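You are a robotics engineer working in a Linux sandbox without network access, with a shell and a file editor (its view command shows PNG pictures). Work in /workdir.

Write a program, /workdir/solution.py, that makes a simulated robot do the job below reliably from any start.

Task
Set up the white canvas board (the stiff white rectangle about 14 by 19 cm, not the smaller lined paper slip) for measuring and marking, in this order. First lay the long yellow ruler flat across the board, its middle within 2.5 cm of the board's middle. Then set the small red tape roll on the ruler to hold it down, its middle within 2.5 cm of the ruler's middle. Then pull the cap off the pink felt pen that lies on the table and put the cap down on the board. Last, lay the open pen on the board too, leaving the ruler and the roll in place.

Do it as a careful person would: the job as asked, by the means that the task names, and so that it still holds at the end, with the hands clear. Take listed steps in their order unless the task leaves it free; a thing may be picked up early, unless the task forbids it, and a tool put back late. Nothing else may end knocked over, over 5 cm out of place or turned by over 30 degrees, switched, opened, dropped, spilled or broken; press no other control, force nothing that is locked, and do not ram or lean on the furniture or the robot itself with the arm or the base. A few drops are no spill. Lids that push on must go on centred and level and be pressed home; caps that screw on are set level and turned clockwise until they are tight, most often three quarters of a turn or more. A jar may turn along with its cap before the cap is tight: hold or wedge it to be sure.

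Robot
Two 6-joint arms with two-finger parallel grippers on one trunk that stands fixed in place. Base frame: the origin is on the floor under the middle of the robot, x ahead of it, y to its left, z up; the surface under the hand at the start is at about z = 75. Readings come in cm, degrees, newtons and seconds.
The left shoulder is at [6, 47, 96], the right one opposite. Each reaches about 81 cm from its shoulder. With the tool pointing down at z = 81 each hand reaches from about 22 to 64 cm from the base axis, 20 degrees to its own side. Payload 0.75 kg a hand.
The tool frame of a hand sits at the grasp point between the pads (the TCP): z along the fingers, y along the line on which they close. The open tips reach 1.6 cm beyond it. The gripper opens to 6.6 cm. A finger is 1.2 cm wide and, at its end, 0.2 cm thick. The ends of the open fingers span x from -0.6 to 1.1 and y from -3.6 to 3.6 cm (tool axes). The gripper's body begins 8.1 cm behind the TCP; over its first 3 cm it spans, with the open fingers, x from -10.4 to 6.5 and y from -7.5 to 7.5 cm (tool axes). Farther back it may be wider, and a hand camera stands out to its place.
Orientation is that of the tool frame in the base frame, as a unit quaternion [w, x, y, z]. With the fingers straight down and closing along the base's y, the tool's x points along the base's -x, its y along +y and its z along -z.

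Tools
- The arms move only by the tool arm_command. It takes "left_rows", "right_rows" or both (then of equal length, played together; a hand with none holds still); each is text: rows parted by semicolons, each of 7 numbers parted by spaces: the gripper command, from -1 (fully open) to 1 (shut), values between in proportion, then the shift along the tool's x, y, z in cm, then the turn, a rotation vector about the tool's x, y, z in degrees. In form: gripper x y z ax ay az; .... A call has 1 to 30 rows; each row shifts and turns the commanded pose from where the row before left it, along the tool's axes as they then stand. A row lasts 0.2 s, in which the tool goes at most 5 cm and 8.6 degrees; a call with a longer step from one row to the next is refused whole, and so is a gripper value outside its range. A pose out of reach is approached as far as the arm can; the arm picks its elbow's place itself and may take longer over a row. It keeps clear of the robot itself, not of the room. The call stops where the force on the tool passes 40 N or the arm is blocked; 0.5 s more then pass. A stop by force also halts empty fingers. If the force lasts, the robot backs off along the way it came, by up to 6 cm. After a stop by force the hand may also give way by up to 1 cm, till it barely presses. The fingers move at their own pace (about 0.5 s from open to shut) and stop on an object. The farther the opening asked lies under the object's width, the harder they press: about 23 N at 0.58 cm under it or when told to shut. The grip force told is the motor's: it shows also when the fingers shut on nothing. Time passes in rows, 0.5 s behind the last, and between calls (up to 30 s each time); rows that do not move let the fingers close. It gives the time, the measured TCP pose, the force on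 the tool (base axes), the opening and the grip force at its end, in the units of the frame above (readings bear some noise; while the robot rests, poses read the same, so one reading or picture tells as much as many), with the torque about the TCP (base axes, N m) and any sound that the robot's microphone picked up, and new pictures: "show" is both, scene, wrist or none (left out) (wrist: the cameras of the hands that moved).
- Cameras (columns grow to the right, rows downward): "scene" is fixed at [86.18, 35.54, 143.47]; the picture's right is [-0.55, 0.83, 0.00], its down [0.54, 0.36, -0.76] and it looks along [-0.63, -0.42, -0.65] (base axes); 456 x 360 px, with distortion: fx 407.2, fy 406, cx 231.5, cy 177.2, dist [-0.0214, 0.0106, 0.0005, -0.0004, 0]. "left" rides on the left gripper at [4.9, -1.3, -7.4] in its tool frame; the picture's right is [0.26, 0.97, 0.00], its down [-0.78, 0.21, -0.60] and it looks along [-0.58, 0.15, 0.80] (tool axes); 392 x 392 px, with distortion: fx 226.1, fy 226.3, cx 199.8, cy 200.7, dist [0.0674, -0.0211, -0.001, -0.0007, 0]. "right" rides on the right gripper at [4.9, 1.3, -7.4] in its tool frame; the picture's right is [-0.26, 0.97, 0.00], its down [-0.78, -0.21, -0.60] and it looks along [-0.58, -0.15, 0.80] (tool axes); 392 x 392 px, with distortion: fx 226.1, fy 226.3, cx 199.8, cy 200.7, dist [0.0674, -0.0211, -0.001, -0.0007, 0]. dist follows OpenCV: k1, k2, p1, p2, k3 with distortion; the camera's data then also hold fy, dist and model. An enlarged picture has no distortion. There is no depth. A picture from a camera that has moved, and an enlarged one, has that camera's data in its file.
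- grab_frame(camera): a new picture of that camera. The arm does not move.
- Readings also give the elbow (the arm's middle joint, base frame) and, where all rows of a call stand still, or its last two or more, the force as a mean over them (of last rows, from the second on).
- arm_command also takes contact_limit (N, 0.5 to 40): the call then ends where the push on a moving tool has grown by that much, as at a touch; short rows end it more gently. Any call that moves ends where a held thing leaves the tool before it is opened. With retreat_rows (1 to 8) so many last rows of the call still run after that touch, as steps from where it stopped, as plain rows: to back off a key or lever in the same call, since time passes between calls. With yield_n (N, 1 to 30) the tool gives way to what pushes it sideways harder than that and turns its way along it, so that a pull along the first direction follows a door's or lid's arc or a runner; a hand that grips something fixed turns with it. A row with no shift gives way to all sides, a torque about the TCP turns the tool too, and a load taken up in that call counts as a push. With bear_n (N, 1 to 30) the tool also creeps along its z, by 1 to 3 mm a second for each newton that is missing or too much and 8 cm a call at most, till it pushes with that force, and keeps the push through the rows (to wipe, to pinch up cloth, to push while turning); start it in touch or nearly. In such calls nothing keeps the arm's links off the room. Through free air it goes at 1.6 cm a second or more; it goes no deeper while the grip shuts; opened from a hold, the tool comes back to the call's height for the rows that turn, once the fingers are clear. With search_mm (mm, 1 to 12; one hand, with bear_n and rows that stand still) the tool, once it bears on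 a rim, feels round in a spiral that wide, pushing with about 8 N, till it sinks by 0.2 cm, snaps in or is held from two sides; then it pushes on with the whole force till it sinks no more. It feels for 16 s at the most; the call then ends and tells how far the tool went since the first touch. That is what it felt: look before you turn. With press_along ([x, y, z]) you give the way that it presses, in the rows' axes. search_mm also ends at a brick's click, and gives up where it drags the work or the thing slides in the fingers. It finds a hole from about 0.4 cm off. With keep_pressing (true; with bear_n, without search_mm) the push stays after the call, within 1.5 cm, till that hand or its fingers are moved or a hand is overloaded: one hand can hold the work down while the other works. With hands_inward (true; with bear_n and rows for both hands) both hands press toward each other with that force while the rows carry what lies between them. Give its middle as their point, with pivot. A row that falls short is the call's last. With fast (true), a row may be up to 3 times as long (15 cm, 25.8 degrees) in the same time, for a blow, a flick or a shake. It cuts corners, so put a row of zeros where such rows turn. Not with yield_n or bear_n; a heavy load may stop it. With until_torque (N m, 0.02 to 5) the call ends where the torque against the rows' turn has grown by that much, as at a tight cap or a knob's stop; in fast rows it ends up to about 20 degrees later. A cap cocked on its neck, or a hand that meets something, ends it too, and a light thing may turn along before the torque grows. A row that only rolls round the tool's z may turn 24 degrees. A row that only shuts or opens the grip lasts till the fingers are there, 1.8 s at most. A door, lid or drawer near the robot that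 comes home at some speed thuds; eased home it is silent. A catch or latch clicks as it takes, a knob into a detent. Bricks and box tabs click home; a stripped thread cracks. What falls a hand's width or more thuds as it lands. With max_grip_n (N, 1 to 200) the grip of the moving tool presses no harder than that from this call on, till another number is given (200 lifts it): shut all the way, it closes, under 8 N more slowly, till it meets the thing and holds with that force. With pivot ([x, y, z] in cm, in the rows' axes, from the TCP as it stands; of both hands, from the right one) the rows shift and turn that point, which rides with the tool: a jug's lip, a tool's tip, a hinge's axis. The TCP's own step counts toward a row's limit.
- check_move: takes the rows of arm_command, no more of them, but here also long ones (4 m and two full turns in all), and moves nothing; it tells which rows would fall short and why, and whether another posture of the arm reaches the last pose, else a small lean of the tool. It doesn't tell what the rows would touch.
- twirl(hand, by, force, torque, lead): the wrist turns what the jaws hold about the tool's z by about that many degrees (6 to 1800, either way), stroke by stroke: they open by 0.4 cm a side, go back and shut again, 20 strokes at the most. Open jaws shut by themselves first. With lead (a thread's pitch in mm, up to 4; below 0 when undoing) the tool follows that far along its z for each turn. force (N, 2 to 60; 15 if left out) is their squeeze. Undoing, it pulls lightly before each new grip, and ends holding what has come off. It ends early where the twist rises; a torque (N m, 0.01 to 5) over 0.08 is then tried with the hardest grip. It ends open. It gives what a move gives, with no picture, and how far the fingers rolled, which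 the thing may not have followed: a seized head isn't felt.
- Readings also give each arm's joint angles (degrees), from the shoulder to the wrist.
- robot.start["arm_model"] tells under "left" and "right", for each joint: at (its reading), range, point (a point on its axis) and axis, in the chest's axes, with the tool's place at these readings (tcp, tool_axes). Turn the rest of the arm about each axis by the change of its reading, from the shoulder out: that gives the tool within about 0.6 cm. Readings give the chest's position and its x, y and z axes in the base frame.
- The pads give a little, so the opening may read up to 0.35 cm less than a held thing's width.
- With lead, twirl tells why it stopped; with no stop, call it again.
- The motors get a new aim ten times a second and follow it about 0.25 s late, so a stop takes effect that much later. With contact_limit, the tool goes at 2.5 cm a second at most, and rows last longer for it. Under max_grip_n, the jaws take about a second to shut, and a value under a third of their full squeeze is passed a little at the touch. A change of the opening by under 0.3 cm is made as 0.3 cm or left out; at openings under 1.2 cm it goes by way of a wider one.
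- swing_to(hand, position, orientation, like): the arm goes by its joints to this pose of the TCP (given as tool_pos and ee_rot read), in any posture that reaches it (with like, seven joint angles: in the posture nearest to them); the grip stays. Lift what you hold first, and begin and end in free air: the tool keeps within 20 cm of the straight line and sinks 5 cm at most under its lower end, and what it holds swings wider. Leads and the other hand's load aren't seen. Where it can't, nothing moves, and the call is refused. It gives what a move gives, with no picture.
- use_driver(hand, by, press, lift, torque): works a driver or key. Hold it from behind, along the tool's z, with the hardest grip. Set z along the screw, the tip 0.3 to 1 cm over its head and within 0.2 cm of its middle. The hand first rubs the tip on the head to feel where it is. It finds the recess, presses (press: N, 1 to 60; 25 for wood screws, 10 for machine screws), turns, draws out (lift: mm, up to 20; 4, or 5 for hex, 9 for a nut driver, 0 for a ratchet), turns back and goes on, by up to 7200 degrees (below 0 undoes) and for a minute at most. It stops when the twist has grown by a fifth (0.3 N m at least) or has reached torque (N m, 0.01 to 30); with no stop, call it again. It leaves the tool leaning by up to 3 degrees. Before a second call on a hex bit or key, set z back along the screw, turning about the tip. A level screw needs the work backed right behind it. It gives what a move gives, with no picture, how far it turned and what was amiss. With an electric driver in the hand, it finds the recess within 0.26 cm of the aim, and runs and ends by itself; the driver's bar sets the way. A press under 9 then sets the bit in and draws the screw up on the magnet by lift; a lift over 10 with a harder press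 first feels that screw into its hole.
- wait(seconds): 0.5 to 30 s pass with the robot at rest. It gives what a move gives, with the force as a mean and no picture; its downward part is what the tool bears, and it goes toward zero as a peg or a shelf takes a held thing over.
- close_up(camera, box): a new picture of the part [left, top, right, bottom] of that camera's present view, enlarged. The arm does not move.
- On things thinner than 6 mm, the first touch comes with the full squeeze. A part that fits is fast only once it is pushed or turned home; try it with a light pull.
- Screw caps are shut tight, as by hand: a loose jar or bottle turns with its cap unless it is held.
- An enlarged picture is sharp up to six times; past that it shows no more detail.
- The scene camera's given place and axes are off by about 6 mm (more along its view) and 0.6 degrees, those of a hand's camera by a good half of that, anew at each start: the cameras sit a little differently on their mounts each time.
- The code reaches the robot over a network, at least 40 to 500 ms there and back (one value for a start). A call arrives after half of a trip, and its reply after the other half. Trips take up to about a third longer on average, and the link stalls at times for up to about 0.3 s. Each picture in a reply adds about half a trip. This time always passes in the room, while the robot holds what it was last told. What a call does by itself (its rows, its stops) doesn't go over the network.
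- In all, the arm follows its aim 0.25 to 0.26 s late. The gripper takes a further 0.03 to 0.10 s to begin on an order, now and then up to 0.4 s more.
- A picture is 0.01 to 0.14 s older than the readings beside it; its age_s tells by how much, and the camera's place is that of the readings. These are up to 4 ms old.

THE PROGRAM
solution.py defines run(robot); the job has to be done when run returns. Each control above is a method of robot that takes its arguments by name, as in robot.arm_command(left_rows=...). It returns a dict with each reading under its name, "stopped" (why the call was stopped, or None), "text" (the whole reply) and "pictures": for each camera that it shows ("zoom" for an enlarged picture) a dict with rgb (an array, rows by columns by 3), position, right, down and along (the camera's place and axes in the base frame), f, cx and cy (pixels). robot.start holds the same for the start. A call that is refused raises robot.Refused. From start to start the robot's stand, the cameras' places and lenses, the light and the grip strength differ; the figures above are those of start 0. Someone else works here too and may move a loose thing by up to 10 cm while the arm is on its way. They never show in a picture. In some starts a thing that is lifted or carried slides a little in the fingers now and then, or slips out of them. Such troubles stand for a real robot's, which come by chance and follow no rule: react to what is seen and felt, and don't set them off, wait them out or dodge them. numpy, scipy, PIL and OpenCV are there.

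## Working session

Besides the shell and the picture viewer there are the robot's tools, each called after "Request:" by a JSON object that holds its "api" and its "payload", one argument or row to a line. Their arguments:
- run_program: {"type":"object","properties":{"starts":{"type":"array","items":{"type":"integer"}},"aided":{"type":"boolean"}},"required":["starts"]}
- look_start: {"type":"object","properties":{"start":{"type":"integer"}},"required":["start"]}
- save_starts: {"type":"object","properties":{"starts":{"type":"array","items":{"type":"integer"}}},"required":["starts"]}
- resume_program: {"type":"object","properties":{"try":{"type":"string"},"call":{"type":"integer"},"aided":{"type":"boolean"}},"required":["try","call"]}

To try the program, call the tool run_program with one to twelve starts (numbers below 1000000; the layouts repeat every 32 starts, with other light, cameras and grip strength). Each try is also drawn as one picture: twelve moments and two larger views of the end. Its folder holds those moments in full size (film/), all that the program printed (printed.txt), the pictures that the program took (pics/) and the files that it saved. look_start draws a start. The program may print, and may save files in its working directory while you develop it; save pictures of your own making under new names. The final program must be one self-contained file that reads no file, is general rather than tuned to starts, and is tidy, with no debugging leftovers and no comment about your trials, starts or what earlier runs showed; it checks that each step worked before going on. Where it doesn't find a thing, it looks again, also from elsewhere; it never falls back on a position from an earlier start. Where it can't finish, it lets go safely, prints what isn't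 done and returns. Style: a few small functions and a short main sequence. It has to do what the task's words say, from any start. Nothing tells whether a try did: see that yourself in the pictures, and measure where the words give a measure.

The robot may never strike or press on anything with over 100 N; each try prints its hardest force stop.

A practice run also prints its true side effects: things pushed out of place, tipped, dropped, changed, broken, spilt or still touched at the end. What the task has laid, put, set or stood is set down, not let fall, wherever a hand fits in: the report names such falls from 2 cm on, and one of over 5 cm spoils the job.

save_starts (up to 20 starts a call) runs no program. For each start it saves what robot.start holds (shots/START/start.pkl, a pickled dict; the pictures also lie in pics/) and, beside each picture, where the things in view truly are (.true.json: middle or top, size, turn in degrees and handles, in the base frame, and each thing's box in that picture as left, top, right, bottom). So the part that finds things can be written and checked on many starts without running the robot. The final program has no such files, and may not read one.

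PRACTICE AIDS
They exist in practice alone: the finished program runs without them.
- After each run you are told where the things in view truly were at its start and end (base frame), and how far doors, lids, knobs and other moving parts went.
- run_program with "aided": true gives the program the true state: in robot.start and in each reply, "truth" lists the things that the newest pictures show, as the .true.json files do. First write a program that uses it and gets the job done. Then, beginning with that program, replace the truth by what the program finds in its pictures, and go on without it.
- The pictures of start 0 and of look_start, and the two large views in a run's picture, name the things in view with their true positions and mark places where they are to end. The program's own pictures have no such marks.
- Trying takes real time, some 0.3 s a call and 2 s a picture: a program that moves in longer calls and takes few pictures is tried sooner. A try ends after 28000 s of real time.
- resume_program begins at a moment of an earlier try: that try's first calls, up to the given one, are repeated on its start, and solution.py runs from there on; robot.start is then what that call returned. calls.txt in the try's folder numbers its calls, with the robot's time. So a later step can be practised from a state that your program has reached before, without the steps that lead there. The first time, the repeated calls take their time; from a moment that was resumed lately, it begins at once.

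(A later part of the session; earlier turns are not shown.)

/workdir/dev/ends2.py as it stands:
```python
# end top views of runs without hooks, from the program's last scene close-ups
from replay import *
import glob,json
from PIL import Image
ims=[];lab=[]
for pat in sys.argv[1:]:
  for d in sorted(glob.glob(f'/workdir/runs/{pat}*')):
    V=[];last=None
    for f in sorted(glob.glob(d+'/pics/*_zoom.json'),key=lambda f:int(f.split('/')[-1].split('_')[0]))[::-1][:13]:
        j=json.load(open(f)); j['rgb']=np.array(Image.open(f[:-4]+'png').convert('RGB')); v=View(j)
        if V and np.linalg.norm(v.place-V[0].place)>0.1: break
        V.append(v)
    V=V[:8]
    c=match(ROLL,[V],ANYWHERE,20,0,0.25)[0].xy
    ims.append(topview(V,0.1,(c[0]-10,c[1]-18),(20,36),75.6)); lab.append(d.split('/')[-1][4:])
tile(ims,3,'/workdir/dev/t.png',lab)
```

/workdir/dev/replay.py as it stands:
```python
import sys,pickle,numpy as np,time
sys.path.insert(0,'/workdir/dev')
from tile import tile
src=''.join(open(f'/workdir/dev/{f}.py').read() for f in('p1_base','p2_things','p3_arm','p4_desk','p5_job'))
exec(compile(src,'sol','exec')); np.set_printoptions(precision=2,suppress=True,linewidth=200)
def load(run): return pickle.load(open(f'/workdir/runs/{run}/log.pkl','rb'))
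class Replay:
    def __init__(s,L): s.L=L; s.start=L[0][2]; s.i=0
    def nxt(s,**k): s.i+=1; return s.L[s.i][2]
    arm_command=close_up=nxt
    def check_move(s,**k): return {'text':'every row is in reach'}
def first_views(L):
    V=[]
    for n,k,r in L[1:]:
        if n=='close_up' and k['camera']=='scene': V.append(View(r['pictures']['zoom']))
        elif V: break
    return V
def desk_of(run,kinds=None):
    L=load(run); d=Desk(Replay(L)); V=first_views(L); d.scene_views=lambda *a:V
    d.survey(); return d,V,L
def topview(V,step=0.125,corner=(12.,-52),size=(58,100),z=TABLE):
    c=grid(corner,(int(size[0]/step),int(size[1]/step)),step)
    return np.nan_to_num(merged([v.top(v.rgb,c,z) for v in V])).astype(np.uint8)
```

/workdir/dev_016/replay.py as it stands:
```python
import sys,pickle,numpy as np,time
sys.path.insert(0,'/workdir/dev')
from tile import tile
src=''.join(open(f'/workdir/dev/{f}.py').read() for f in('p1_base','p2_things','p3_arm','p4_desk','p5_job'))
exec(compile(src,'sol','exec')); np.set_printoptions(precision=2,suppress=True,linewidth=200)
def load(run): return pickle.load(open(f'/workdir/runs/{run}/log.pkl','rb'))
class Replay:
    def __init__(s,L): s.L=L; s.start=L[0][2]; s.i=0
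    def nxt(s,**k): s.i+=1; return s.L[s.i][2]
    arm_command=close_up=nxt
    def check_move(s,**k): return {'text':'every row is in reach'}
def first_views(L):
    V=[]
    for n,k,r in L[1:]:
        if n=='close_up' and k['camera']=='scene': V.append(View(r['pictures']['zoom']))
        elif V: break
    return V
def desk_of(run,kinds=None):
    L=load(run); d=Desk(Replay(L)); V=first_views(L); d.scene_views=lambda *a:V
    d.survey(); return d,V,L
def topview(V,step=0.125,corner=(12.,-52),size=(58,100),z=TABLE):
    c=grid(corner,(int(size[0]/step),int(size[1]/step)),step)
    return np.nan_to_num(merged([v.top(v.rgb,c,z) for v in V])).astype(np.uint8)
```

Request:
{"api": "run_program", "payload": {
  "starts": [412,413,414,415,416,417,418,419,420,421,422,423]
}}

```text
start 412: the program ran to its end; ended at 452 s after 300 calls; force stops 0; side effects: none; picture: runs/022_start412/film.png
truly, at the start (base frame, cm): ruler middle [24.0, -25.0, 75.1], turned 90.0 degrees; canvas board middle [30.0, 6.0, 75.2], turned 90.0 degrees; paper tape roll middle [30.0, 25.0, 75.7], turned 90.0 degrees; felt pen middle [42.3, -25.0, 75.5], turned 90.0 degrees; roller drum middle [47.5, 0.0, 76.6], turned to 0.6 degrees (shut 0.0, open 360.0); lined note slip middle [47.5, 15.5, 75.0], its own corners [[50.7, 8.8, 75.0], [51.8, 21.5, 75.0], [44.3, 22.2, 75.0], [43.2, 9.5, 75.0]], 100% lying open; felt pen cap middle [48.5, -25.0, 75.5], turned 90.0 degrees; gel pen cap middle [54.2, -44.7, 88.2], turned 172.0 degrees; paper burnisher middle [56.5, 10.0, 75.3], turned 102.0 degrees; rubber roller middle [48.4, -6.6, 76.2], turned 98.0 degrees; lamp cut-out middle [57.6, -22.6, 75.0], its own corners [[58.6, -25.3, 75.0], [58.9, -22.1, 75.0], [55.8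, -21.4, 75.0], [57.1, -25.0, 75.0]], 100% lying open; rubber stamp middle [46.0, 28.5, 78.9], turned 105.0 degrees; permanent marker cap middle [57.0, -47.4, 87.7], turned 90.0 degrees; gel pen middle [54.8, -45.2, 82.4], turned 172.0 degrees; camera cut-out middle [58.4, -3.5, 75.0], its own corners [[59.2, -5.7, 75.0], [60.1, -2.0, 75.1], [57.9, -1.4, 75.1], [57.0, -5.1, 75.0]], 100% lying open; whiteboard marker cap middle [57.0, -49.1, 87.1], turned 28.0 degrees
truly, at the end (base frame, cm): ruler middle [30.0, 6.3, 75.5], turned 90.0 degrees; canvas board middle [29.7, 6.1, 75.2], turned 89.0 degrees; paper tape roll middle [30.2, 6.0, 76.4], turned 83.0 degrees; felt pen middle [34.2, 5.8, 75.9], turned 179.0 degrees; felt pen cap middle [53.1, -48.4, 89.4], turned -91.0 degrees; felt pen cap middle [54.2, -50.1, 88.6], turned -41.0 degrees; gel pen cap middle [54.2, -44.7, 88.2], turned 172.0 degrees; ballpoint pen cap middle [55.6, -43.7, 87.6], turned 127.0 degrees; permanent marker cap middle [57.0, -47.4, 87.7], turned 90.0 degrees; whiteboard marker cap middle [57.0, -49.1, 87.1], turned 28.0 degrees; paint marker cap middle [58.6, -48.5, 86.4], turned 124.0 degrees; felt pen middle [54.0, -48.1, 83.0], turned -91.0 degrees; highlighter cap middle [58.6, -46.5, 84.8], turned -121.0 degrees; pencil middle [57.4, -43.9, 84.0], turned 80.0 degrees; felt pen middle [54.9, -49.5, 82.6], turned -41.0 degrees; ballpoint pen middle [55.9, -44.4, 82.1], turned 127.0 degrees
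truly, parts that move: roller drum turns from 0 (shut) to 360 (open) degrees: 0.6 at the start, 0.6 to 0.6 on the way, 0.6 at the end; ink pad lid turns from 0 (shut) to 180 (open) degrees: 180 at the start, 180 to 180 on the way, 180 at the end; binder clip jaw turns from 0 (shut) to 35 (open) degrees: -0 at the start, -0 to -0 on the way, -0 at the end

start 413: the program ran to its end; ended at 464 s after 290 calls; force stops 0; side effects: none; picture: runs/022_start413/film.png
truly, at the start (base frame, cm): ruler middle [24.0, -25.0, 75.1], turned 90.0 degrees; canvas board middle [30.0, 6.0, 75.2], turned 90.0 degrees; paper tape roll middle [30.0, 25.0, 75.7], turned 90.0 degrees; felt pen middle [42.3, -25.0, 75.5], turned 90.0 degrees; lined note slip middle [47.5, 15.5, 75.0], its own corners [[50.7, 8.9, 75.0], [51.8, 21.5, 75.0], [44.3, 22.2, 75.0], [43.2, 9.5, 75.0]], 100% lying open; roller drum middle [47.5, 0.0, 76.6], turned to 0.6 degrees (shut 0.0, open 360.0); rubber stamp middle [46.0, 28.5, 78.9], turned 105.0 degrees; paper burnisher middle [56.5, 10.0, 75.3], turned 102.0 degrees; felt pen cap middle [48.5, -25.0, 75.5], turned 90.0 degrees; rubber roller middle [48.4, -6.6, 76.2], turned 98.0 degrees; plywood tag middle [55.5, 30.0, 75.1], turned 98.0 degrees; camera cut-out middle [58.4, -3.5, 75.0], its own corners [[59.2, -5.6, 75.0], [60.1, -1.9, 75.1], [57.9, -1.4, 75.1], [57.0, -5.1, 75.0]], 100% lying open; lamp cut-out middle [57.6, -22.5, 75.0], its own corners [[58.6, -25.3, 75.0], [58.9, -22.1, 75.0], [55.8, -21.4, 75.0], [57.1, -25.0, 75.0]], 100% lying open; gel pen cap middle [54.2, -44.7, 88.2], turned 172.0 degrees; ballpoint pen cap middle [55.6, -43.7, 87.6], turned 128.0 degrees; envelope cut-out middle [58.5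, -14.5, 75.0], its own corners [[59.8, -17.3, 75.0], [60.5, -12.1, 75.1], [57.2, -11.6, 75.1], [56.5, -16.9, 75.0]], 100% lying open
truly, at the end (base frame, cm): ruler middle [30.1, 5.5, 75.5], turned 90.0 degrees; canvas board middle [29.8, 6.0, 75.2], turned 90.0 degrees; paper tape roll middle [30.1, 5.5, 76.4], turned 90.0 degrees; felt pen middle [33.6, 4.6, 75.9], turned 179.0 degrees; felt pen cap middle [53.1, -48.3, 89.4], turned -91.0 degrees; felt pen cap middle [54.2, -50.0, 88.6], turned -41.0 degrees; gel pen cap middle [54.2, -44.7, 88.2], turned 172.0 degrees; ballpoint pen cap middle [55.6, -43.7, 87.6], turned 128.0 degrees; permanent marker cap middle [57.0, -47.3, 87.7], turned 90.0 degrees; whiteboard marker cap middle [57.0, -49.1, 87.1], turned 28.0 degrees; paint marker cap middle [58.6, -48.4, 86.4], turned 124.0 degrees; felt pen middle [54.0, -48.1, 83.0], turned -91.0 degrees; highlighter cap middle [58.6, -46.5, 84.8], turned -121.0 degrees; pencil middle [57.4, -43.9, 84.0], turned 80.0 degrees; felt pen middle [54.9, -49.5, 82.6], turned -41.0 degrees; gel pen middle [54.8, -45.2, 82.4], turned 172.0 degrees
truly, parts that move: roller drum turns from 0 (shut) to 360 (open) degrees: 0.6 at the start, 0.6 to 0.6 on the way, 0.6 at the end; ink pad lid turns from 0 (shut) to 180 (open) degrees: 180 at the start, 180 to 180 on the way, 180 at the end

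start 414: the program ran to its end; ended at 486 s after 324 calls; force stops 0; side effects: none; picture: runs/022_start414/film.png
truly, at the start (base frame, cm): ruler middle [24.0, -25.0, 75.1], turned 90.0 degrees; canvas board middle [30.0, 6.0, 75.2], turned 90.0 degrees; paper tape roll middle [30.0, 25.0, 75.7], turned 90.0 degrees; felt pen middle [42.3, -25.0, 75.5], turned 90.0 degrees; felt pen cap middle [48.5, -25.0, 75.5], turned 90.0 degrees; lined note slip middle [47.5, 15.5, 75.0], its own corners [[50.7, 8.8, 75.0], [51.8, 21.5, 75.0], [44.3, 22.2, 75.0], [43.2, 9.5, 75.0]], 100% lying open; rubber stamp middle [46.0, 28.5, 78.9], turned 105.0 degrees; roller drum middle [47.5, 0.0, 76.6], turned to 0.6 degrees (shut 0.0, open 360.0); rubber roller middle [48.4, -6.6, 76.2], turned 98.0 degrees; gel pen cap middle [54.2, -44.7, 88.2], turned 172.0 degrees; lamp cut-out middle [57.6, -22.6, 75.0], its own corners [[58.6, -25.3, 75.0], [58.9, -22.1, 75.0], [55.8, -21.4, 75.0], [57.1, -25.0, 75.0]], 100% lying open; ballpoint pen cap middle [55.6, -43.7, 87.6], turned 127.0 degrees; paper burnisher middle [56.5, 10.0, 75.3], turned 102.0 degrees; envelope cut-out middle [58.5, -14.6, 75.0], its own corners [[59.8, -17.3, 75.0], [60.5, -12.2, 75.1], [57.2, -11.7, 75.1], [56.5, -16.9, 75.0]], 100% lying open; felt pen cap middle [53.1, -48.4, 89.4], turned -91.0 degrees; pencil middle [57.4, -43.9, 84.0], turned 80.0 degrees
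truly, at the end (base frame, cm): ruler middle [30.3, 5.3, 75.5], turned 89.0 degrees; canvas board middle [29.6, 6.0, 75.2], turned 88.0 degrees; paper tape roll middle [30.7, 4.9, 76.4], turned 26.0 degrees; felt pen middle [34.8, 5.5, 75.9], turned 179.0 degrees; felt pen cap middle [53.1, -48.4, 89.4], turned -91.0 degrees; felt pen cap middle [54.2, -50.1, 88.6], turned -41.0 degrees; gel pen cap middle [54.2, -44.7, 88.2], turned 172.0 degrees; ballpoint pen cap middle [55.6, -43.7, 87.6], turned 127.0 degrees; permanent marker cap middle [57.0, -47.4, 87.7], turned 90.0 degrees; whiteboard marker cap middle [57.0, -49.1, 87.1], turned 28.0 degrees; paint marker cap middle [58.6, -48.5, 86.4], turned 124.0 degrees; felt pen middle [54.0, -48.1, 83.0], turned -91.0 degrees; highlighter cap middle [58.6, -46.5, 84.8], turned -121.0 degrees; pencil middle [57.4, -43.9, 84.0], turned 80.0 degrees; gel pen middle [54.8, -45.2, 82.4], turned 172.0 degrees; felt pen middle [54.9, -49.5, 82.6], turned -41.0 degrees
truly, parts that move: roller drum turns from 0 (shut) to 360 (open) degrees: 0.6 at the start, 0.6 to 0.6 on the way, 0.6 at the end; ink pad lid turns from 0 (shut) to 180 (open) degrees: 180 at the start, 180 to 180 on the way, 180 at the end
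looking again: the roll is not where it was

start 415: the program ran to its end; ended at 492 s after 298 calls; force stops 0; side effects: none; picture: runs/022_start415/film.png
truly, at the start (base frame, cm): ruler middle [24.0, -25.0, 75.1], turned 90.0 degrees; canvas board middle [30.0, 6.0, 75.2], turned 90.0 degrees; paper tape roll middle [30.0, 25.0, 75.7], turned 90.0 degrees; felt pen middle [42.3, -25.0, 75.5], turned 90.0 degrees; felt pen cap middle [48.5, -25.0, 75.5], turned 90.0 degrees; felt pen cap middle [53.1, -48.4, 89.4], turned -91.0 degrees; pencil middle [57.4, -43.9, 84.0], turned 80.0 degrees; felt pen cap middle [54.2, -50.1, 88.6], turned -41.0 degrees; highlighter cap middle [58.6, -46.5, 84.8], turned -121.0 degrees; felt pen middle [54.0, -48.1, 83.0], turned -91.0 degrees; lamp cut-out middle [57.6, -22.6, 75.0], its own corners [[58.6, -25.3, 75.0], [58.9, -22.1, 75.0], [55.8, -21.4, 75.0], [57.1, -25.0, 75.0]], 100% lying open; highlighter middle [58.6, -46.5, 80.7], turned -121.0 degrees; pen cup middle [57.2, -47.4, 79.6], turned 90.0 degrees; envelope cut-out middle [58.5, -14.6, 75.0], its own corners [[59.8, -17.3, 75.0], [60.5, -12.2, 75.1], [57.2, -11.7, 75.1], [56.5, -16.9, 75.0]], 100% lying open; rubber roller middle [48.4, -6.6, 76.2], turned 98.0 degrees; binder clip jaw middle [67.7, -37.9, 76.0], turned to -0.0 degrees (shut 0.0, open 35.0)
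truly, at the end (base frame, cm): ruler middle [30.3, 5.9, 75.5], turned 91.0 degrees; canvas board middle [29.7, 6.0, 75.2], turned 92.0 degrees; paper tape roll middle [30.5, 5.6, 76.4], turned 87.0 degrees; felt pen middle [34.7, 5.2, 75.9], turned -179.0 degrees; felt pen cap middle [53.1, -48.4, 89.4], turned -91.0 degrees; felt pen cap middle [54.2, -50.1, 88.6], turned -41.0 degrees; gel pen cap middle [54.2, -44.7, 88.2], turned 172.0 degrees; ballpoint pen cap middle [55.6, -43.7, 87.6], turned 127.0 degrees; permanent marker cap middle [57.0, -47.4, 87.7], turned 90.0 degrees; whiteboard marker cap middle [57.0, -49.1, 87.1], turned 28.0 degrees; paint marker cap middle [58.6, -48.5, 86.4], turned 124.0 degrees; felt pen middle [54.0, -48.1, 83.0], turned -91.0 degrees; highlighter cap middle [58.6, -46.5, 84.8], turned -121.0 degrees; pencil middle [57.4, -43.9, 84.0], turned 80.0 degrees; felt pen middle [54.9, -49.5, 82.6], turned -41.0 degrees; ballpoint pen middle [55.9, -44.4, 82.1], turned 127.0 degrees
truly, parts that move: binder clip jaw turns from 0 (shut) to 35 (open) degrees: -0 at the start, -0 to -0 on the way, -0 at the end; ink pad lid turns from 0 (shut) to 180 (open) degrees: 180 at the start, 180 to 180 on the way, 180 at the end; roller drum turns from 0 (shut) to 360 (open) degrees: 0.6 at the start, 0.6 to 0.6 on the way, 0.6 at the end

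start 416: the program ran to its end; ended at 393 s after 247 calls; force stops 0; side effects: none; picture: runs/022_start416/film.png
truly, at the start (base frame, cm): ruler middle [34.0, -25.0, 75.1], turned 90.0 degrees; canvas board middle [40.0, 6.0, 75.2], turned 90.0 degrees; paper tape roll middle [40.0, 25.0, 75.7], turned 90.0 degrees; felt pen middle [52.3, -25.0, 75.5], turned 90.0 degrees; felt pen cap middle [58.5, -25.0, 75.5], turned 90.0 degrees; rubber roller middle [58.4, -6.6, 76.2], turned 98.0 degrees; roller drum middle [57.5, 0.0, 76.6], turned to 0.6 degrees (shut 0.0, open 360.0); lamp cut-out middle [67.6, -22.5, 75.0], its own corners [[68.6, -25.2, 75.0], [68.9, -22.1, 75.0], [65.8, -21.4, 75.0], [67.1, -25.0, 75.0]], 100% lying open; envelope cut-out middle [68.5, -14.5, 75.0], its own corners [[69.8, -17.3, 75.0], [70.5, -12.1, 75.1], [67.2, -11.6, 75.1], [66.5, -16.9, 75.0]], 100% lying open; lined note slip middle [57.5, 15.5, 75.0], its own corners [[60.7, 8.9, 75.0], [61.8, 21.5, 75.0], [54.3, 22.2, 75.0], [53.2, 9.5, 75.0]], 100% lying open; rubber stamp middle [56.0, 28.5, 78.9], turned 105.0 degrees; plant cut-out middle [69.9, -8.5, 75.0], its own corners [[72.0, -8.4, 75.0], [71.7, -7.3, 75.0], [68.3, -7.6, 75.1], [69.1, -10.2, 75.0]], 100% lying open; camera cut-out middle [68.4, -3.5, 75.0], its own corners [[69.2, -5.6, 75.0], [70.1, -1.9, 75.1], [67.9, -1.4, 75.1], [67.0, -5.1, 75.0]], 100% lying open; pen cup middle [67.2, -47.3, 79.6], turned 90.0 degrees; paper burnisher middle [66.5, 10.0, 75.3], turned 102.0 degrees; shoe cut-out middle [76.5, -7.9, 75.0], its own corners [[78.0, -9.1, 75.0], [76.3, -5.5, 75.1], [75.3, -8.8, 75.0], [76.1, -10.1, 75.0]], 100% lying open
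truly, at the end (base frame, cm): ruler middle [40.1, 6.3, 75.5], turned 90.0 degrees; canvas board middle [40.0, 6.1, 75.2], turned 90.0 degrees; paper tape roll middle [40.3, 6.5, 76.4], turned 89.0 degrees; felt pen middle [44.4, 6.0, 75.9], turned -179.0 degrees; felt pen cap middle [63.1, -48.3, 89.4], turned -91.0 degrees; gel pen cap middle [64.2, -44.7, 88.2], turned 172.0 degrees; felt pen cap middle [64.2, -50.0, 88.6], turned -41.0 degrees; ballpoint pen cap middle [65.6, -43.7, 87.6], turned 128.0 degrees; permanent marker cap middle [67.0, -47.3, 87.7], turned 90.0 degrees; whiteboard marker cap middle [67.0, -49.1, 87.1], turned 28.0 degrees
truly, parts that move: roller drum turns from 0 (shut) to 360 (open) degrees: 0.6 at the start, 0.6 to 0.6 on the way, 0.6 at the end; binder clip jaw turns from 0 (shut) to 35 (open) degrees: -0 at the start, -0 to -0 on the way, -0 at the end; ink pad lid turns from 0 (shut) to 180 (open) degrees: 180 at the start, 180 to 180 on the way, 180 at the end; binder clip jaw turns from 0 (shut) to 35 (open) degrees: -0 at the start, -0 to -0 on the way, -0 at the end; binder clip jaw turns from 0 (shut) to 35 (open) degrees: -0 at the start, -0 to -0 on the way, -0 at the end; binder clip jaw turns from 0 (shut) to 35 (open) degrees: -0 at the start, -0 to -0 on the way, -0 at the end

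start 417: the program ran to its end; ended at 565 s after 315 calls; force stops 0; side effects: none; picture: runs/022_start417/film.png
truly, at the start (base frame, cm): ruler middle [29.0, -25.0, 75.1], turned 90.0 degrees; canvas board middle [35.0, 6.0, 75.2], turned 90.0 degrees; paper tape roll middle [35.0, 25.0, 75.7], turned 90.0 degrees; felt pen middle [47.3, -25.0, 75.5], turned 90.0 degrees; roller drum middle [52.5, 0.0, 76.6], turned to 0.6 degrees (shut 0.0, open 360.0); lined note slip middle [52.5, 15.5, 75.0], its own corners [[55.7, 8.9, 75.0], [56.8, 21.5, 75.0], [49.3, 22.2, 75.0], [48.2, 9.5, 75.0]], 100% lying open; rubber roller middle [53.4, -6.6, 76.2], turned 98.0 degrees; felt pen cap middle [53.5, -25.0, 75.5], turned 90.0 degrees; rubber stamp middle [51.0, 28.5, 78.9], turned 105.0 degrees; paper burnisher middle [61.5, 10.0, 75.3], turned 102.0 degrees; camera cut-out middle [63.4, -3.5, 75.0], its own corners [[64.2, -5.6, 75.0], [65.1, -1.9, 75.1], [62.9, -1.4, 75.1], [62.0, -5.1, 75.0]], 100% lying open; lamp cut-out middle [62.6, -22.5, 75.0], its own corners [[63.6, -25.2, 75.0], [63.9, -22.1, 75.0], [60.8, -21.4, 75.0], [62.1, -25.0, 75.0]], 100% lying open; envelope cut-out middle [63.5, -14.5, 75.0], its own corners [[64.8, -17.3, 75.0], [65.5, -12.1, 75.1], [62.2, -11.6, 75.1], [61.5, -16.9, 75.0]], 100% lying open; pencil middle [62.4, -43.9, 84.0], turned 80.0 degrees; plant cut-out middle [64.9, -8.5, 75.0], its own corners [[67.0, -8.4, 75.0], [66.7, -7.3, 75.0], [63.3, -7.6, 75.1], [64.1, -10.2, 75.0]], 100% lying open; plywood tag middle [60.5, 30.0, 75.1], turned 98.0 degrees
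truly, at the end (base frame, cm): ruler middle [35.3, 5.8, 75.5], turned 92.0 degrees; canvas board middle [35.2, 5.9, 75.2], turned 91.0 degrees; paper tape roll middle [35.4, 6.0, 76.4], turned 87.0 degrees; felt pen middle [39.7, 6.0, 75.9], turned -179.0 degrees; felt pen cap middle [58.1, -48.3, 89.4], turned -91.0 degrees; gel pen cap middle [59.2, -44.7, 88.2], turned 172.0 degrees; felt pen cap middle [59.2, -50.0, 88.6], turned -41.0 degrees; ballpoint pen cap middle [60.6, -43.7, 87.6], turned 128.0 degrees; permanent marker cap middle [62.0, -47.3, 87.7], turned 90.0 degrees; whiteboard marker cap middle [62.0, -49.1, 87.1], turned 28.0 degrees; paint marker cap middle [63.6, -48.4, 86.4], turned 124.0 degrees; felt pen middle [59.0, -48.1, 83.0], turned -91.0 degrees; highlighter cap middle [63.6, -46.5, 84.8], turned -121.0 degrees; felt pen middle [59.9, -49.5, 82.6], turned -41.0 degrees; pencil middle [62.4, -43.9, 84.0], turned 80.0 degrees; ballpoint pen middle [61.0, -44.4, 82.1], turned 128.0 degrees
truly, parts that move: roller drum turns from 0 (shut) to 360 (open) degrees: 0.6 at the start, 0.6 to 0.6 on the way, 0.6 at the end; binder clip jaw turns from 0 (shut) to 35 (open) degrees: -0 at the start, -0 to -0 on the way, -0 at the end; binder clip jaw turns from 0 (shut) to 35 (open) degrees: -0 at the start, -0 to -0 on the way, -0 at the end; binder clip jaw turns from 0 (shut) to 35 (open) degrees: -0 at the start, -0 to -0 on the way, -0 at the end
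looking again: the ruler has been moved

start 418: the program ran to its end; ended at 540 s after 302 calls; force stops 0; side effects: none; picture: runs/022_start418/film.png
truly, at the start (base frame, cm): ruler middle [24.0, -25.0, 75.1], turned 90.0 degrees; canvas board middle [30.0, 6.0, 75.2], turned 90.0 degrees; paper tape roll middle [30.0, 25.0, 75.7], turned 90.0 degrees; felt pen middle [42.3, -25.0, 75.5], turned 90.0 degrees; felt pen cap middle [48.5, -25.0, 75.5], turned 90.0 degrees; gel pen cap middle [54.2, -44.7, 88.2], turned 172.0 degrees; ballpoint pen cap middle [55.6, -43.7, 87.6], turned 127.0 degrees; lamp cut-out middle [57.6, -22.6, 75.0], its own corners [[58.6, -25.3, 75.0], [58.9, -22.1, 75.0], [55.8, -21.4, 75.0], [57.1, -25.0, 75.0]], 100% lying open; permanent marker cap middle [57.0, -47.4, 87.7], turned 90.0 degrees; ballpoint pen middle [55.9, -44.4, 82.1], turned 127.0 degrees; highlighter cap middle [58.6, -46.5, 84.8], turned -121.0 degrees; whiteboard marker cap middle [57.0, -49.1, 87.1], turned 28.0 degrees; paint marker cap middle [58.6, -48.5, 86.4], turned 124.0 degrees; rubber roller middle [48.4, -6.6, 76.2], turned 98.0 degrees; permanent marker middle [57.0, -47.4, 82.1], turned 90.0 degrees; envelope cut-out middle [58.5, -14.6, 75.0], its own corners [[59.8, -17.3, 75.0], [60.5, -12.2, 75.1], [57.2, -11.7, 75.1], [56.5, -16.9, 75.0]], 100% lying open
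truly, at the end (base frame, cm): ruler middle [30.3, 6.3, 75.5], turned 90.0 degrees; canvas board middle [30.0, 6.2, 75.2], turned 89.0 degrees; paper tape roll middle [30.4, 6.0, 76.4], turned 90.0 degrees; felt pen middle [35.0, 6.1, 75.9], turned -180.0 degrees; felt pen cap middle [53.1, -48.4, 89.4], turned -91.0 degrees; gel pen cap middle [54.2, -44.7, 88.2], turned 172.0 degrees; felt pen cap middle [54.2, -50.1, 88.6], turned -41.0 degrees; ballpoint pen cap middle [55.6, -43.7, 87.6], turned 127.0 degrees; permanent marker cap middle [57.0, -47.4, 87.7], turned 90.0 degrees; whiteboard marker cap middle [57.0, -49.1, 87.1], turned 28.0 degrees; paint marker cap middle [58.6, -48.5, 86.4], turned 124.0 degrees; felt pen middle [54.0, -48.1, 83.0], turned -91.0 degrees; highlighter cap middle [58.6, -46.5, 84.8], turned -121.0 degrees; pencil middle [57.4, -43.9, 84.0], turned 80.0 degrees; felt pen middle [54.9, -49.5, 82.6], turned -41.0 degrees; ballpoint pen middle [55.9, -44.4, 82.1], turned 127.0 degrees
truly, parts that move: ink pad lid turns from 0 (shut) to 180 (open) degrees: 180 at the start, 180 to 180 on the way, 180 at the end; roller drum turns from 0 (shut) to 360 (open) degrees: 0.6 at the start, 0.6 to 0.6 on the way, 0.6 at the end

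start 419: the program ran to its end; ended at 496 s after 284 calls; force stops 0; side effects: none; picture: runs/022_start419/film.png
truly, at the start (base frame, cm): ruler middle [34.0, -25.0, 75.1], turned 90.0 degrees; canvas board middle [40.0, 6.0, 75.2], turned 90.0 degrees; paper tape roll middle [40.0, 25.0, 75.7], turned 90.0 degrees; felt pen middle [52.3, -25.0, 75.5], turned 90.0 degrees; felt pen cap middle [58.5, -25.0, 75.5], turned 90.0 degrees; rubber roller middle [58.4, -6.6, 76.2], turned 98.0 degrees; roller drum middle [57.5, 0.0, 76.6], turned to 0.6 degrees (shut 0.0, open 360.0); lined note slip middle [57.5, 15.5, 75.0], its own corners [[60.7, 8.9, 75.0], [61.8, 21.5, 75.0], [54.3, 22.2, 75.0], [53.2, 9.5, 75.0]], 100% lying open; lamp cut-out middle [67.6, -22.5, 75.0], its own corners [[68.6, -25.2, 75.0], [68.9, -22.1, 75.0], [65.8, -21.4, 75.0], [67.1, -25.0, 75.0]], 100% lying open; envelope cut-out middle [68.5, -14.5, 75.0], its own corners [[69.8, -17.3, 75.0], [70.5, -12.1, 75.1], [67.2, -11.6, 75.1], [66.5, -16.9, 75.0]], 100% lying open; rubber stamp middle [56.0, 28.5, 78.9], turned 105.0 degrees; ballpoint pen cap middle [65.6, -43.7, 87.6], turned 128.0 degrees; plant cut-out middle [69.9, -8.5, 75.0], its own corners [[72.0, -8.4, 75.0], [71.7, -7.3, 75.0], [68.3, -7.6, 75.1], [69.1, -10.2, 75.0]], 100% lying open; camera cut-out middle [68.4, -3.5, 75.0], its own corners [[69.2, -5.6, 75.0], [70.1, -1.9, 75.1], [67.9, -1.4, 75.1], [67.0, -5.1, 75.0]], 100% lying open; ballpoint pen middle [66.0, -44.4, 82.1], turned 128.0 degrees; pencil middle [67.4, -43.9, 84.0], turned 80.0 degrees
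truly, at the end (base frame, cm): ruler middle [39.7, 6.0, 75.5], turned 88.0 degrees; canvas board middle [39.5, 6.0, 75.2], turned 89.0 degrees; paper tape roll middle [39.8, 6.0, 76.4], turned 90.0 degrees; felt pen middle [44.5, 5.9, 75.9], turned 179.0 degrees; felt pen cap middle [63.1, -48.3, 89.4], turned -91.0 degrees; felt pen cap middle [64.2, -50.0, 88.6], turned -41.0 degrees; gel pen cap middle [64.2, -44.7, 88.2], turned 172.0 degrees; ballpoint pen cap middle [65.6, -43.7, 87.6], turned 128.0 degrees; permanent marker cap middle [67.0, -47.3, 87.7], turned 90.0 degrees; whiteboard marker cap middle [67.0, -49.1, 87.1], turned 28.0 degrees
truly, parts that move: roller drum turns from 0 (shut) to 360 (open) degrees: 0.6 at the start, 0.6 to 0.6 on the way, 0.6 at the end; ink pad lid turns from 0 (shut) to 180 (open) degrees: 180 at the start, 180 to 180 on the way, 180 at the end; binder clip jaw turns from 0 (shut) to 35 (open) degrees: -0 at the start, -0 to -0 on the way, -0 at the end
looking again: the right hand stopped in row 21 (right hand): the held thing left the tool; the commanded pose is now the measured one
looking again: the left hand stopped in row 7 (left hand): the held thing left the tool; the commanded pose is now the measured one

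start 420: the program ran to its end; ended at 385 s after 245 calls; force stops 0; side effects: none; picture: runs/022_start420/film.png
truly, at the start (base frame, cm): ruler middle [29.0, -25.0, 75.1], turned 90.0 degrees; canvas board middle [35.0, 6.0, 75.2], turned 90.0 degrees; paper tape roll middle [35.0, 25.0, 75.7], turned 90.0 degrees; felt pen middle [47.3, -25.0, 75.5], turned 90.0 degrees; lined note slip middle [52.5, 15.5, 75.0], its own corners [[55.7, 8.8, 75.0], [56.8, 21.5, 75.0], [49.3, 22.2, 75.0], [48.2, 9.5, 75.0]], 100% lying open; roller drum middle [52.5, 0.0, 76.6], turned to 0.6 degrees (shut 0.0, open 360.0); rubber stamp middle [51.0, 28.5, 78.9], turned 105.0 degrees; paper burnisher middle [61.5, 10.0, 75.3], turned 102.0 degrees; rubber roller middle [53.4, -6.6, 76.2], turned 98.0 degrees; plywood tag middle [60.5, 30.0, 75.1], turned 98.0 degrees; camera cut-out middle [63.4, -3.5, 75.0], its own corners [[64.2, -5.7, 75.0], [65.1, -2.0, 75.1], [62.9, -1.4, 75.1], [62.0, -5.1, 75.0]], 100% lying open; plywood tag middle [54.0, 37.5, 75.1], turned 170.0 degrees; felt pen cap middle [53.5, -25.0, 75.5], turned 90.0 degrees; plant cut-out middle [64.9, -8.5, 75.0], its own corners [[67.0, -8.4, 75.0], [66.6, -7.3, 75.0], [63.3, -7.7, 75.1], [64.1, -10.2, 75.0]], 100% lying open; clock cut-out middle [70.1, -2.3, 75.0], its own corners [[71.2, -4.0, 75.0], [71.9, -1.9, 75.1], [69.1, -0.8, 75.1], [68.5, -3.3, 75.0]], 100% lying open; envelope cut-out middle [63.5, -14.6, 75.0], its own corners [[64.8, -17.3, 75.0], [65.5, -12.2, 75.1], [62.2, -11.7, 75.1], [61.5, -16.9, 75.0]], 100% lying open
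truly, at the end (base frame, cm): ruler middle [35.3, 5.3, 75.5], turned 91.0 degrees; canvas board middle [35.2, 6.0, 75.2], turned 90.0 degrees; paper tape roll middle [35.2, 4.8, 76.4], turned 90.0 degrees; felt pen middle [39.8, 5.4, 75.9], turned 179.0 degrees; felt pen cap middle [58.1, -48.4, 89.4], turned -91.0 degrees; felt pen cap middle [59.2, -50.1, 88.6], turned -41.0 degrees; gel pen cap middle [59.2, -44.7, 88.2], turned 172.0 degrees; ballpoint pen cap middle [60.6, -43.7, 87.6], turned 127.0 degrees; permanent marker cap middle [62.0, -47.4, 87.7], turned 90.0 degrees; whiteboard marker cap middle [62.0, -49.1, 87.1], turned 28.0 degrees; paint marker cap middle [63.6, -48.5, 86.4], turned 124.0 degrees; felt pen middle [59.0, -48.1, 83.0], turned -91.0 degrees; highlighter cap middle [63.6, -46.5, 84.8], turned -121.0 degrees; felt pen middle [59.9, -49.5, 82.6], turned -41.0 degrees; pencil middle [62.4, -43.9, 84.0], turned 80.0 degrees; ballpoint pen middle [60.9, -44.4, 82.1], turned 127.0 degrees
truly, parts that move: roller drum turns from 0 (shut) to 360 (open) degrees: 0.6 at the start, 0.6 to 0.6 on the way, 0.6 at the end; ink pad lid turns from 0 (shut) to 180 (open) degrees: 180 at the start, 180 to 180 on the way, 180 at the end; binder clip jaw turns from 0 (shut) to 35 (open) degrees: -0 at the start, -0 to -0 on the way, -0 at the end; binder clip jaw turns from 0 (shut) to 35 (open) degrees: -0 at the start, -0 to -0 on the way, -0 at the end; binder clip jaw turns from 0 (shut) to 35 (open) degrees: -0 at the start, -0 to -0 on the way, -0 at the end; binder clip jaw turns from 0 (shut) to 35 (open) degrees: -0 at the start, -0 to -0 on the way, -0 at the end

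start 421: the program ran to its end; ended at 417 s after 276 calls; force stops 0; side effects: none; picture: runs/022_start421/film.png
truly, at the start (base frame, cm): ruler middle [24.0, -25.0, 75.1], turned 90.0 degrees; canvas board middle [30.0, 6.0, 75.2], turned 90.0 degrees; paper tape roll middle [30.0, 25.0, 75.7], turned 90.0 degrees; felt pen middle [42.3, -25.0, 75.5], turned 90.0 degrees; rubber roller middle [48.4, -6.6, 76.2], turned 98.0 degrees; felt pen cap middle [48.5, -25.0, 75.5], turned 90.0 degrees; roller drum middle [47.5, 0.0, 76.6], turned to 0.6 degrees (shut 0.0, open 360.0); lined note slip middle [47.5, 15.5, 75.0], its own corners [[50.7, 8.8, 75.0], [51.8, 21.5, 75.0], [44.3, 22.2, 75.0], [43.2, 9.5, 75.0]], 100% lying open; lamp cut-out middle [57.6, -22.6, 75.0], its own corners [[58.6, -25.3, 75.0], [58.9, -22.1, 75.0], [55.8, -21.4, 75.0], [57.1, -25.0, 75.0]], 100% lying open; envelope cut-out middle [58.5, -14.6, 75.0], its own corners [[59.8, -17.3, 75.0], [60.5, -12.2, 75.1], [57.2, -11.7, 75.1], [56.5, -16.9, 75.0]], 100% lying open; gel pen cap middle [54.2, -44.7, 88.2], turned 172.0 degrees; ballpoint pen cap middle [55.6, -43.7, 87.6], turned 127.0 degrees; rubber stamp middle [46.0, 28.5, 78.9], turned 105.0 degrees; plant cut-out middle [59.9, -8.5, 75.0], its own corners [[62.0, -8.4, 75.0], [61.6, -7.3, 75.0], [58.3, -7.7, 75.1], [59.1, -10.2, 75.0]], 100% lying open; camera cut-out middle [58.4, -3.5, 75.0], its own corners [[59.2, -5.7, 75.0], [60.1, -2.0, 75.1], [57.9, -1.4, 75.1], [57.0, -5.1, 75.0]], 100% lying open; paper burnisher middle [56.5, 10.0, 75.3], turned 102.0 degrees
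truly, at the end (base frame, cm): ruler middle [30.2, 5.9, 75.5], turned 93.0 degrees; canvas board middle [29.9, 5.9, 75.2], turned 90.0 degrees; paper tape roll middle [30.1, 5.9, 76.4], turned 92.0 degrees; felt pen middle [34.9, 5.9, 75.9], turned 179.0 degrees; felt pen cap middle [53.1, -48.4, 89.4], turned -91.0 degrees; felt pen cap middle [54.2, -50.1, 88.6], turned -41.0 degrees; gel pen cap middle [54.2, -44.7, 88.2], turned 172.0 degrees; ballpoint pen cap middle [55.6, -43.7, 87.6], turned 127.0 degrees; permanent marker cap middle [57.0, -47.4, 87.7], turned 90.0 degrees; whiteboard marker cap middle [57.0, -49.1, 87.1], turned 28.0 degrees; paint marker cap middle [58.6, -48.5, 86.4], turned 124.0 degrees; felt pen middle [54.0, -48.1, 83.0], turned -91.0 degrees; highlighter cap middle [58.6, -46.5, 84.8], turned -121.0 degrees; pencil middle [57.4, -43.9, 84.0], turned 80.0 degrees; felt pen middle [54.9, -49.5, 82.6], turned -41.0 degrees; ballpoint pen middle [55.9, -44.4, 82.1], turned 127.0 degrees
truly, parts that move: roller drum turns from 0 (shut) to 360 (open) degrees: 0.6 at the start, 0.6 to 0.6 on the way, 0.6 at the end; ink pad lid turns from 0 (shut) to 180 (open) degrees: 180 at the start, 180 to 180 on the way, 180 at the end

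start 422: the program ran to its end; ended at 620 s after 366 calls; force stops 0; side effects: none; picture: runs/022_start422/film.png
truly, at the start (base frame, cm): ruler middle [34.0, -25.0, 75.1], turned 90.0 degrees; canvas board middle [40.0, 6.0, 75.2], turned 90.0 degrees; paper tape roll middle [40.0, 25.0, 75.7], turned 90.0 degrees; felt pen middle [52.3, -25.0, 75.5], turned 90.0 degrees; rubber stamp middle [56.0, 28.5, 78.9], turned 105.0 degrees; lined note slip middle [57.5, 15.5, 75.0], its own corners [[60.7, 8.8, 75.0], [61.8, 21.5, 75.0], [54.3, 22.2, 75.0], [53.2, 9.5, 75.0]], 100% lying open; roller drum middle [57.5, 0.0, 76.6], turned to 0.6 degrees (shut 0.0, open 360.0); paper burnisher middle [66.5, 10.0, 75.3], turned 102.0 degrees; plywood tag middle [59.0, 37.5, 75.1], turned 170.0 degrees; plywood tag middle [65.5, 30.0, 75.1], turned 98.0 degrees; rubber roller middle [58.4, -6.6, 76.2], turned 98.0 degrees; felt pen cap middle [58.5, -25.0, 75.5], turned 90.0 degrees; camera cut-out middle [68.4, -3.5, 75.0], its own corners [[69.2, -5.7, 75.0], [70.1, -2.0, 75.1], [67.9, -1.4, 75.1], [67.0, -5.1, 75.0]], 100% lying open; ink pad lid middle [57.8, 47.8, 75.2], turned to 180.0 degrees (shut 0.0, open 180.0)
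truly, at the end (base frame, cm): ruler middle [40.2, 5.9, 75.5], turned 88.0 degrees; canvas board middle [39.8, 5.9, 75.2], turned 89.0 degrees; paper tape roll middle [40.4, 5.8, 76.4], turned 87.0 degrees; felt pen middle [44.3, 5.7, 75.9], turned 180.0 degrees; felt pen cap middle [63.1, -48.4, 89.4], turned -91.0 degrees; felt pen cap middle [64.2, -50.1, 88.6], turned -41.0 degrees; gel pen cap middle [64.2, -44.7, 88.2], turned 172.0 degrees; ballpoint pen cap middle [65.6, -43.7, 87.6], turned 127.0 degrees; permanent marker cap middle [67.0, -47.4, 87.7], turned 90.0 degrees; whiteboard marker cap middle [67.0, -49.1, 87.1], turned 28.0 degrees
truly, parts that move: roller drum turns from 0 (shut) to 360 (open) degrees: 0.6 at the start, 0.6 to 0.6 on the way, 0.6 at the end; ink pad lid turns from 0 (shut) to 180 (open) degrees: 180 at the start, 180 to 180 on the way, 180 at the end; binder clip jaw turns from 0 (shut) to 35 (open) degrees: -0 at the start, -0 to -0 on the way, -0 at the end
looking again: the ruler has been moved
looking again: something is in the way beside the cap

start 423: the program ran to its end; ended at 421 s after 247 calls; force stops 0; side effects: none; picture: runs/022_start423/film.png
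truly, at the start (base frame, cm): ruler middle [29.0, -25.0, 75.1], turned 90.0 degrees; canvas board middle [35.0, 6.0, 75.2], turned 90.0 degrees; paper tape roll middle [35.0, 25.0, 75.7], turned 90.0 degrees; felt pen middle [47.3, -25.0, 75.5], turned 90.0 degrees; felt pen cap middle [53.5, -25.0, 75.5], turned 90.0 degrees; rubber roller middle [53.4, -6.6, 76.2], turned 98.0 degrees; roller drum middle [52.5, 0.0, 76.6], turned to 0.6 degrees (shut 0.0, open 360.0); lamp cut-out middle [62.6, -22.6, 75.0], its own corners [[63.6, -25.3, 75.0], [63.9, -22.1, 75.0], [60.8, -21.4, 75.0], [62.1, -25.0, 75.0]], 100% lying open; lined note slip middle [52.5, 15.5, 75.0], its own corners [[55.7, 8.8, 75.0], [56.8, 21.5, 75.0], [49.3, 22.2, 75.0], [48.2, 9.5, 75.0]], 100% lying open; envelope cut-out middle [63.5, -14.6, 75.0], its own corners [[64.8, -17.3, 75.0], [65.5, -12.2, 75.1], [62.2, -11.7, 75.1], [61.5, -16.9, 75.0]], 100% lying open; rubber stamp middle [51.0, 28.5, 78.9], turned 105.0 degrees; plant cut-out middle [64.9, -8.5, 75.0], its own corners [[67.0, -8.4, 75.0], [66.6, -7.3, 75.0], [63.3, -7.7, 75.1], [64.1, -10.2, 75.0]], 100% lying open; camera cut-out middle [63.4, -3.5, 75.0], its own corners [[64.2, -5.7, 75.0], [65.1, -2.0, 75.1], [62.9, -1.4, 75.1], [62.0, -5.1, 75.0]], 100% lying open; felt pen cap middle [58.1, -48.4, 89.4], turned -91.0 degrees; paper burnisher middle [61.5, 10.0, 75.3], turned 102.0 degrees; felt pen cap middle [59.2, -50.1, 88.6], turned -41.0 degrees
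truly, at the end (base frame, cm): ruler middle [35.2, 5.7, 75.5], turned 90.0 degrees; canvas board middle [34.7, 6.0, 75.2], turned 90.0 degrees; paper tape roll middle [35.0, 5.6, 76.4], turned 89.0 degrees; felt pen middle [39.6, 5.1, 75.9], turned 178.0 degrees; felt pen cap middle [58.1, -48.4, 89.4], turned -91.0 degrees; felt pen cap middle [59.2, -50.1, 88.6], turned -41.0 degrees; gel pen cap middle [59.2, -44.7, 88.2], turned 172.0 degrees; ballpoint pen cap middle [60.6, -43.7, 87.6], turned 127.0 degrees; permanent marker cap middle [62.0, -47.4, 87.7], turned 90.0 degrees; whiteboard marker cap middle [62.0, -49.1, 87.1], turned 28.0 degrees; paint marker cap middle [63.6, -48.5, 86.4], turned 124.0 degrees; felt pen middle [59.0, -48.1, 83.0], turned -91.0 degrees; highlighter cap middle [63.6, -46.5, 84.8], turned -121.0 degrees; felt pen middle [59.9, -49.5, 82.6], turned -41.0 degrees; pencil middle [62.4, -43.9, 84.0], turned 80.0 degrees; ballpoint pen middle [60.9, -44.4, 82.1], turned 127.0 degrees
truly, parts that move: roller drum turns from 0 (shut) to 360 (open) degrees: 0.6 at the start, 0.6 to 0.6 on the way, 0.6 at the end; binder clip jaw turns from 0 (shut) to 35 (open) degrees: -0 at the start, -0 to -0 on the way, -0 at the end
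```

```bash
cd /workdir && cmp solution.py dev/final_candidate_2.py && echo same && cd dev && python3 ends2.py 022 && ls -la t.png
```

```text
same
-rw-r--r-- 1 agent agent 946927 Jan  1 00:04 t.png
```

View /workdir/dev/t.png

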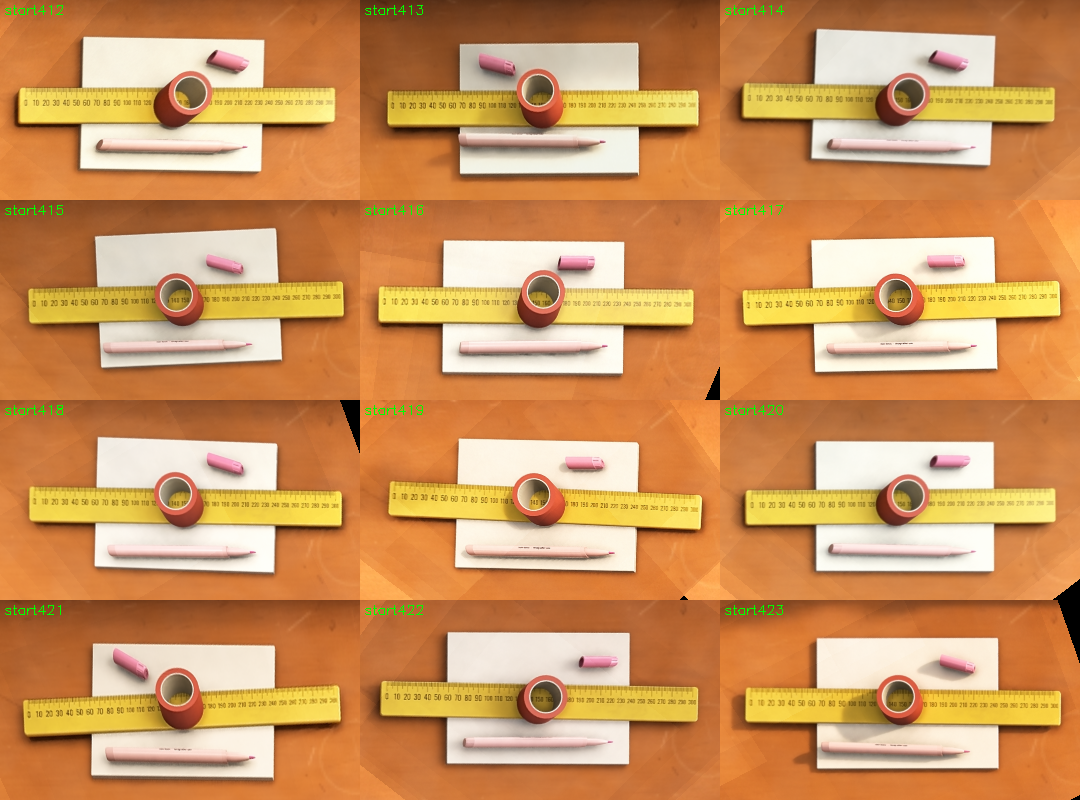

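```bash
cd /workdir && ls; ls -d */022_* 022_* 2>/dev/null | head -20; cat dev/story.py; for s in 413 419 422; do d=$(ls -d */022_start$s 2>/dev/null | head -1); echo "== $d"; ls $d; cat $d/printed.txt; done
```

```text
dev
dev_016
pics
runs
shots
solution.py
start0
runs/022_start412
runs/022_start413
runs/022_start414
runs/022_start415
runs/022_start416
runs/022_start417
runs/022_start418
runs/022_start419
runs/022_start420
runs/022_start421
runs/022_start422
runs/022_start423
# one top view for each survey of a run, from its pics
from replay import *
import glob,json
from PIL import Image
ims=[];lab=[]
for run in sys.argv[1:]:
    d='/workdir/runs/'+run; groups=[[]]; eye=None
    for f in sorted(glob.glob(d+'/pics/*_zoom.json'),key=lambda f:int(f.split('/')[-1].split('_')[0])):
        j=json.load(open(f)); eye=eye or j['position']
        if j['position']==eye: groups[-1].append((f,j))
        else: groups.append([])
    for k,g in enumerate([g for g in groups if len(g)>=8]):
        V=[View({**j,'rgb':np.array(Image.open(f[:-4]+'png').convert('RGB'))}) for f,j in g[-10:-5]+g[-5:][:0]]
        ims.append(topview(V,0.3,(16.,-45),(48,78),75.3)); lab.append(f'{run[9:]}.{k}')
tile(ims,5,'/workdir/dev/t.png',lab)
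== runs/022_start413
calls.txt
film
film.png
pics
printed.txt
solution.py
== runs/022_start419
calls.txt
film
film.png
pics
printed.txt
solution.py
looking again: the right hand stopped in row 21 (right hand): the held thing left the tool; the commanded pose is now the measured one
looking again: the left hand stopped in row 7 (left hand): the held thing left the tool; the commanded pose is now the measured one
== runs/022_start422
calls.txt
film
film.png
pics
printed.txt
solution.py
looking again: the ruler has been moved
looking again: something is in the way beside the cap
```

```bash
cd /workdir/dev && python3 story.py 022_start419 022_start422; ls -la t.png
```

```text
-rw-r--r-- 1 agent agent 797335 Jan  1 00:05 t.png
```

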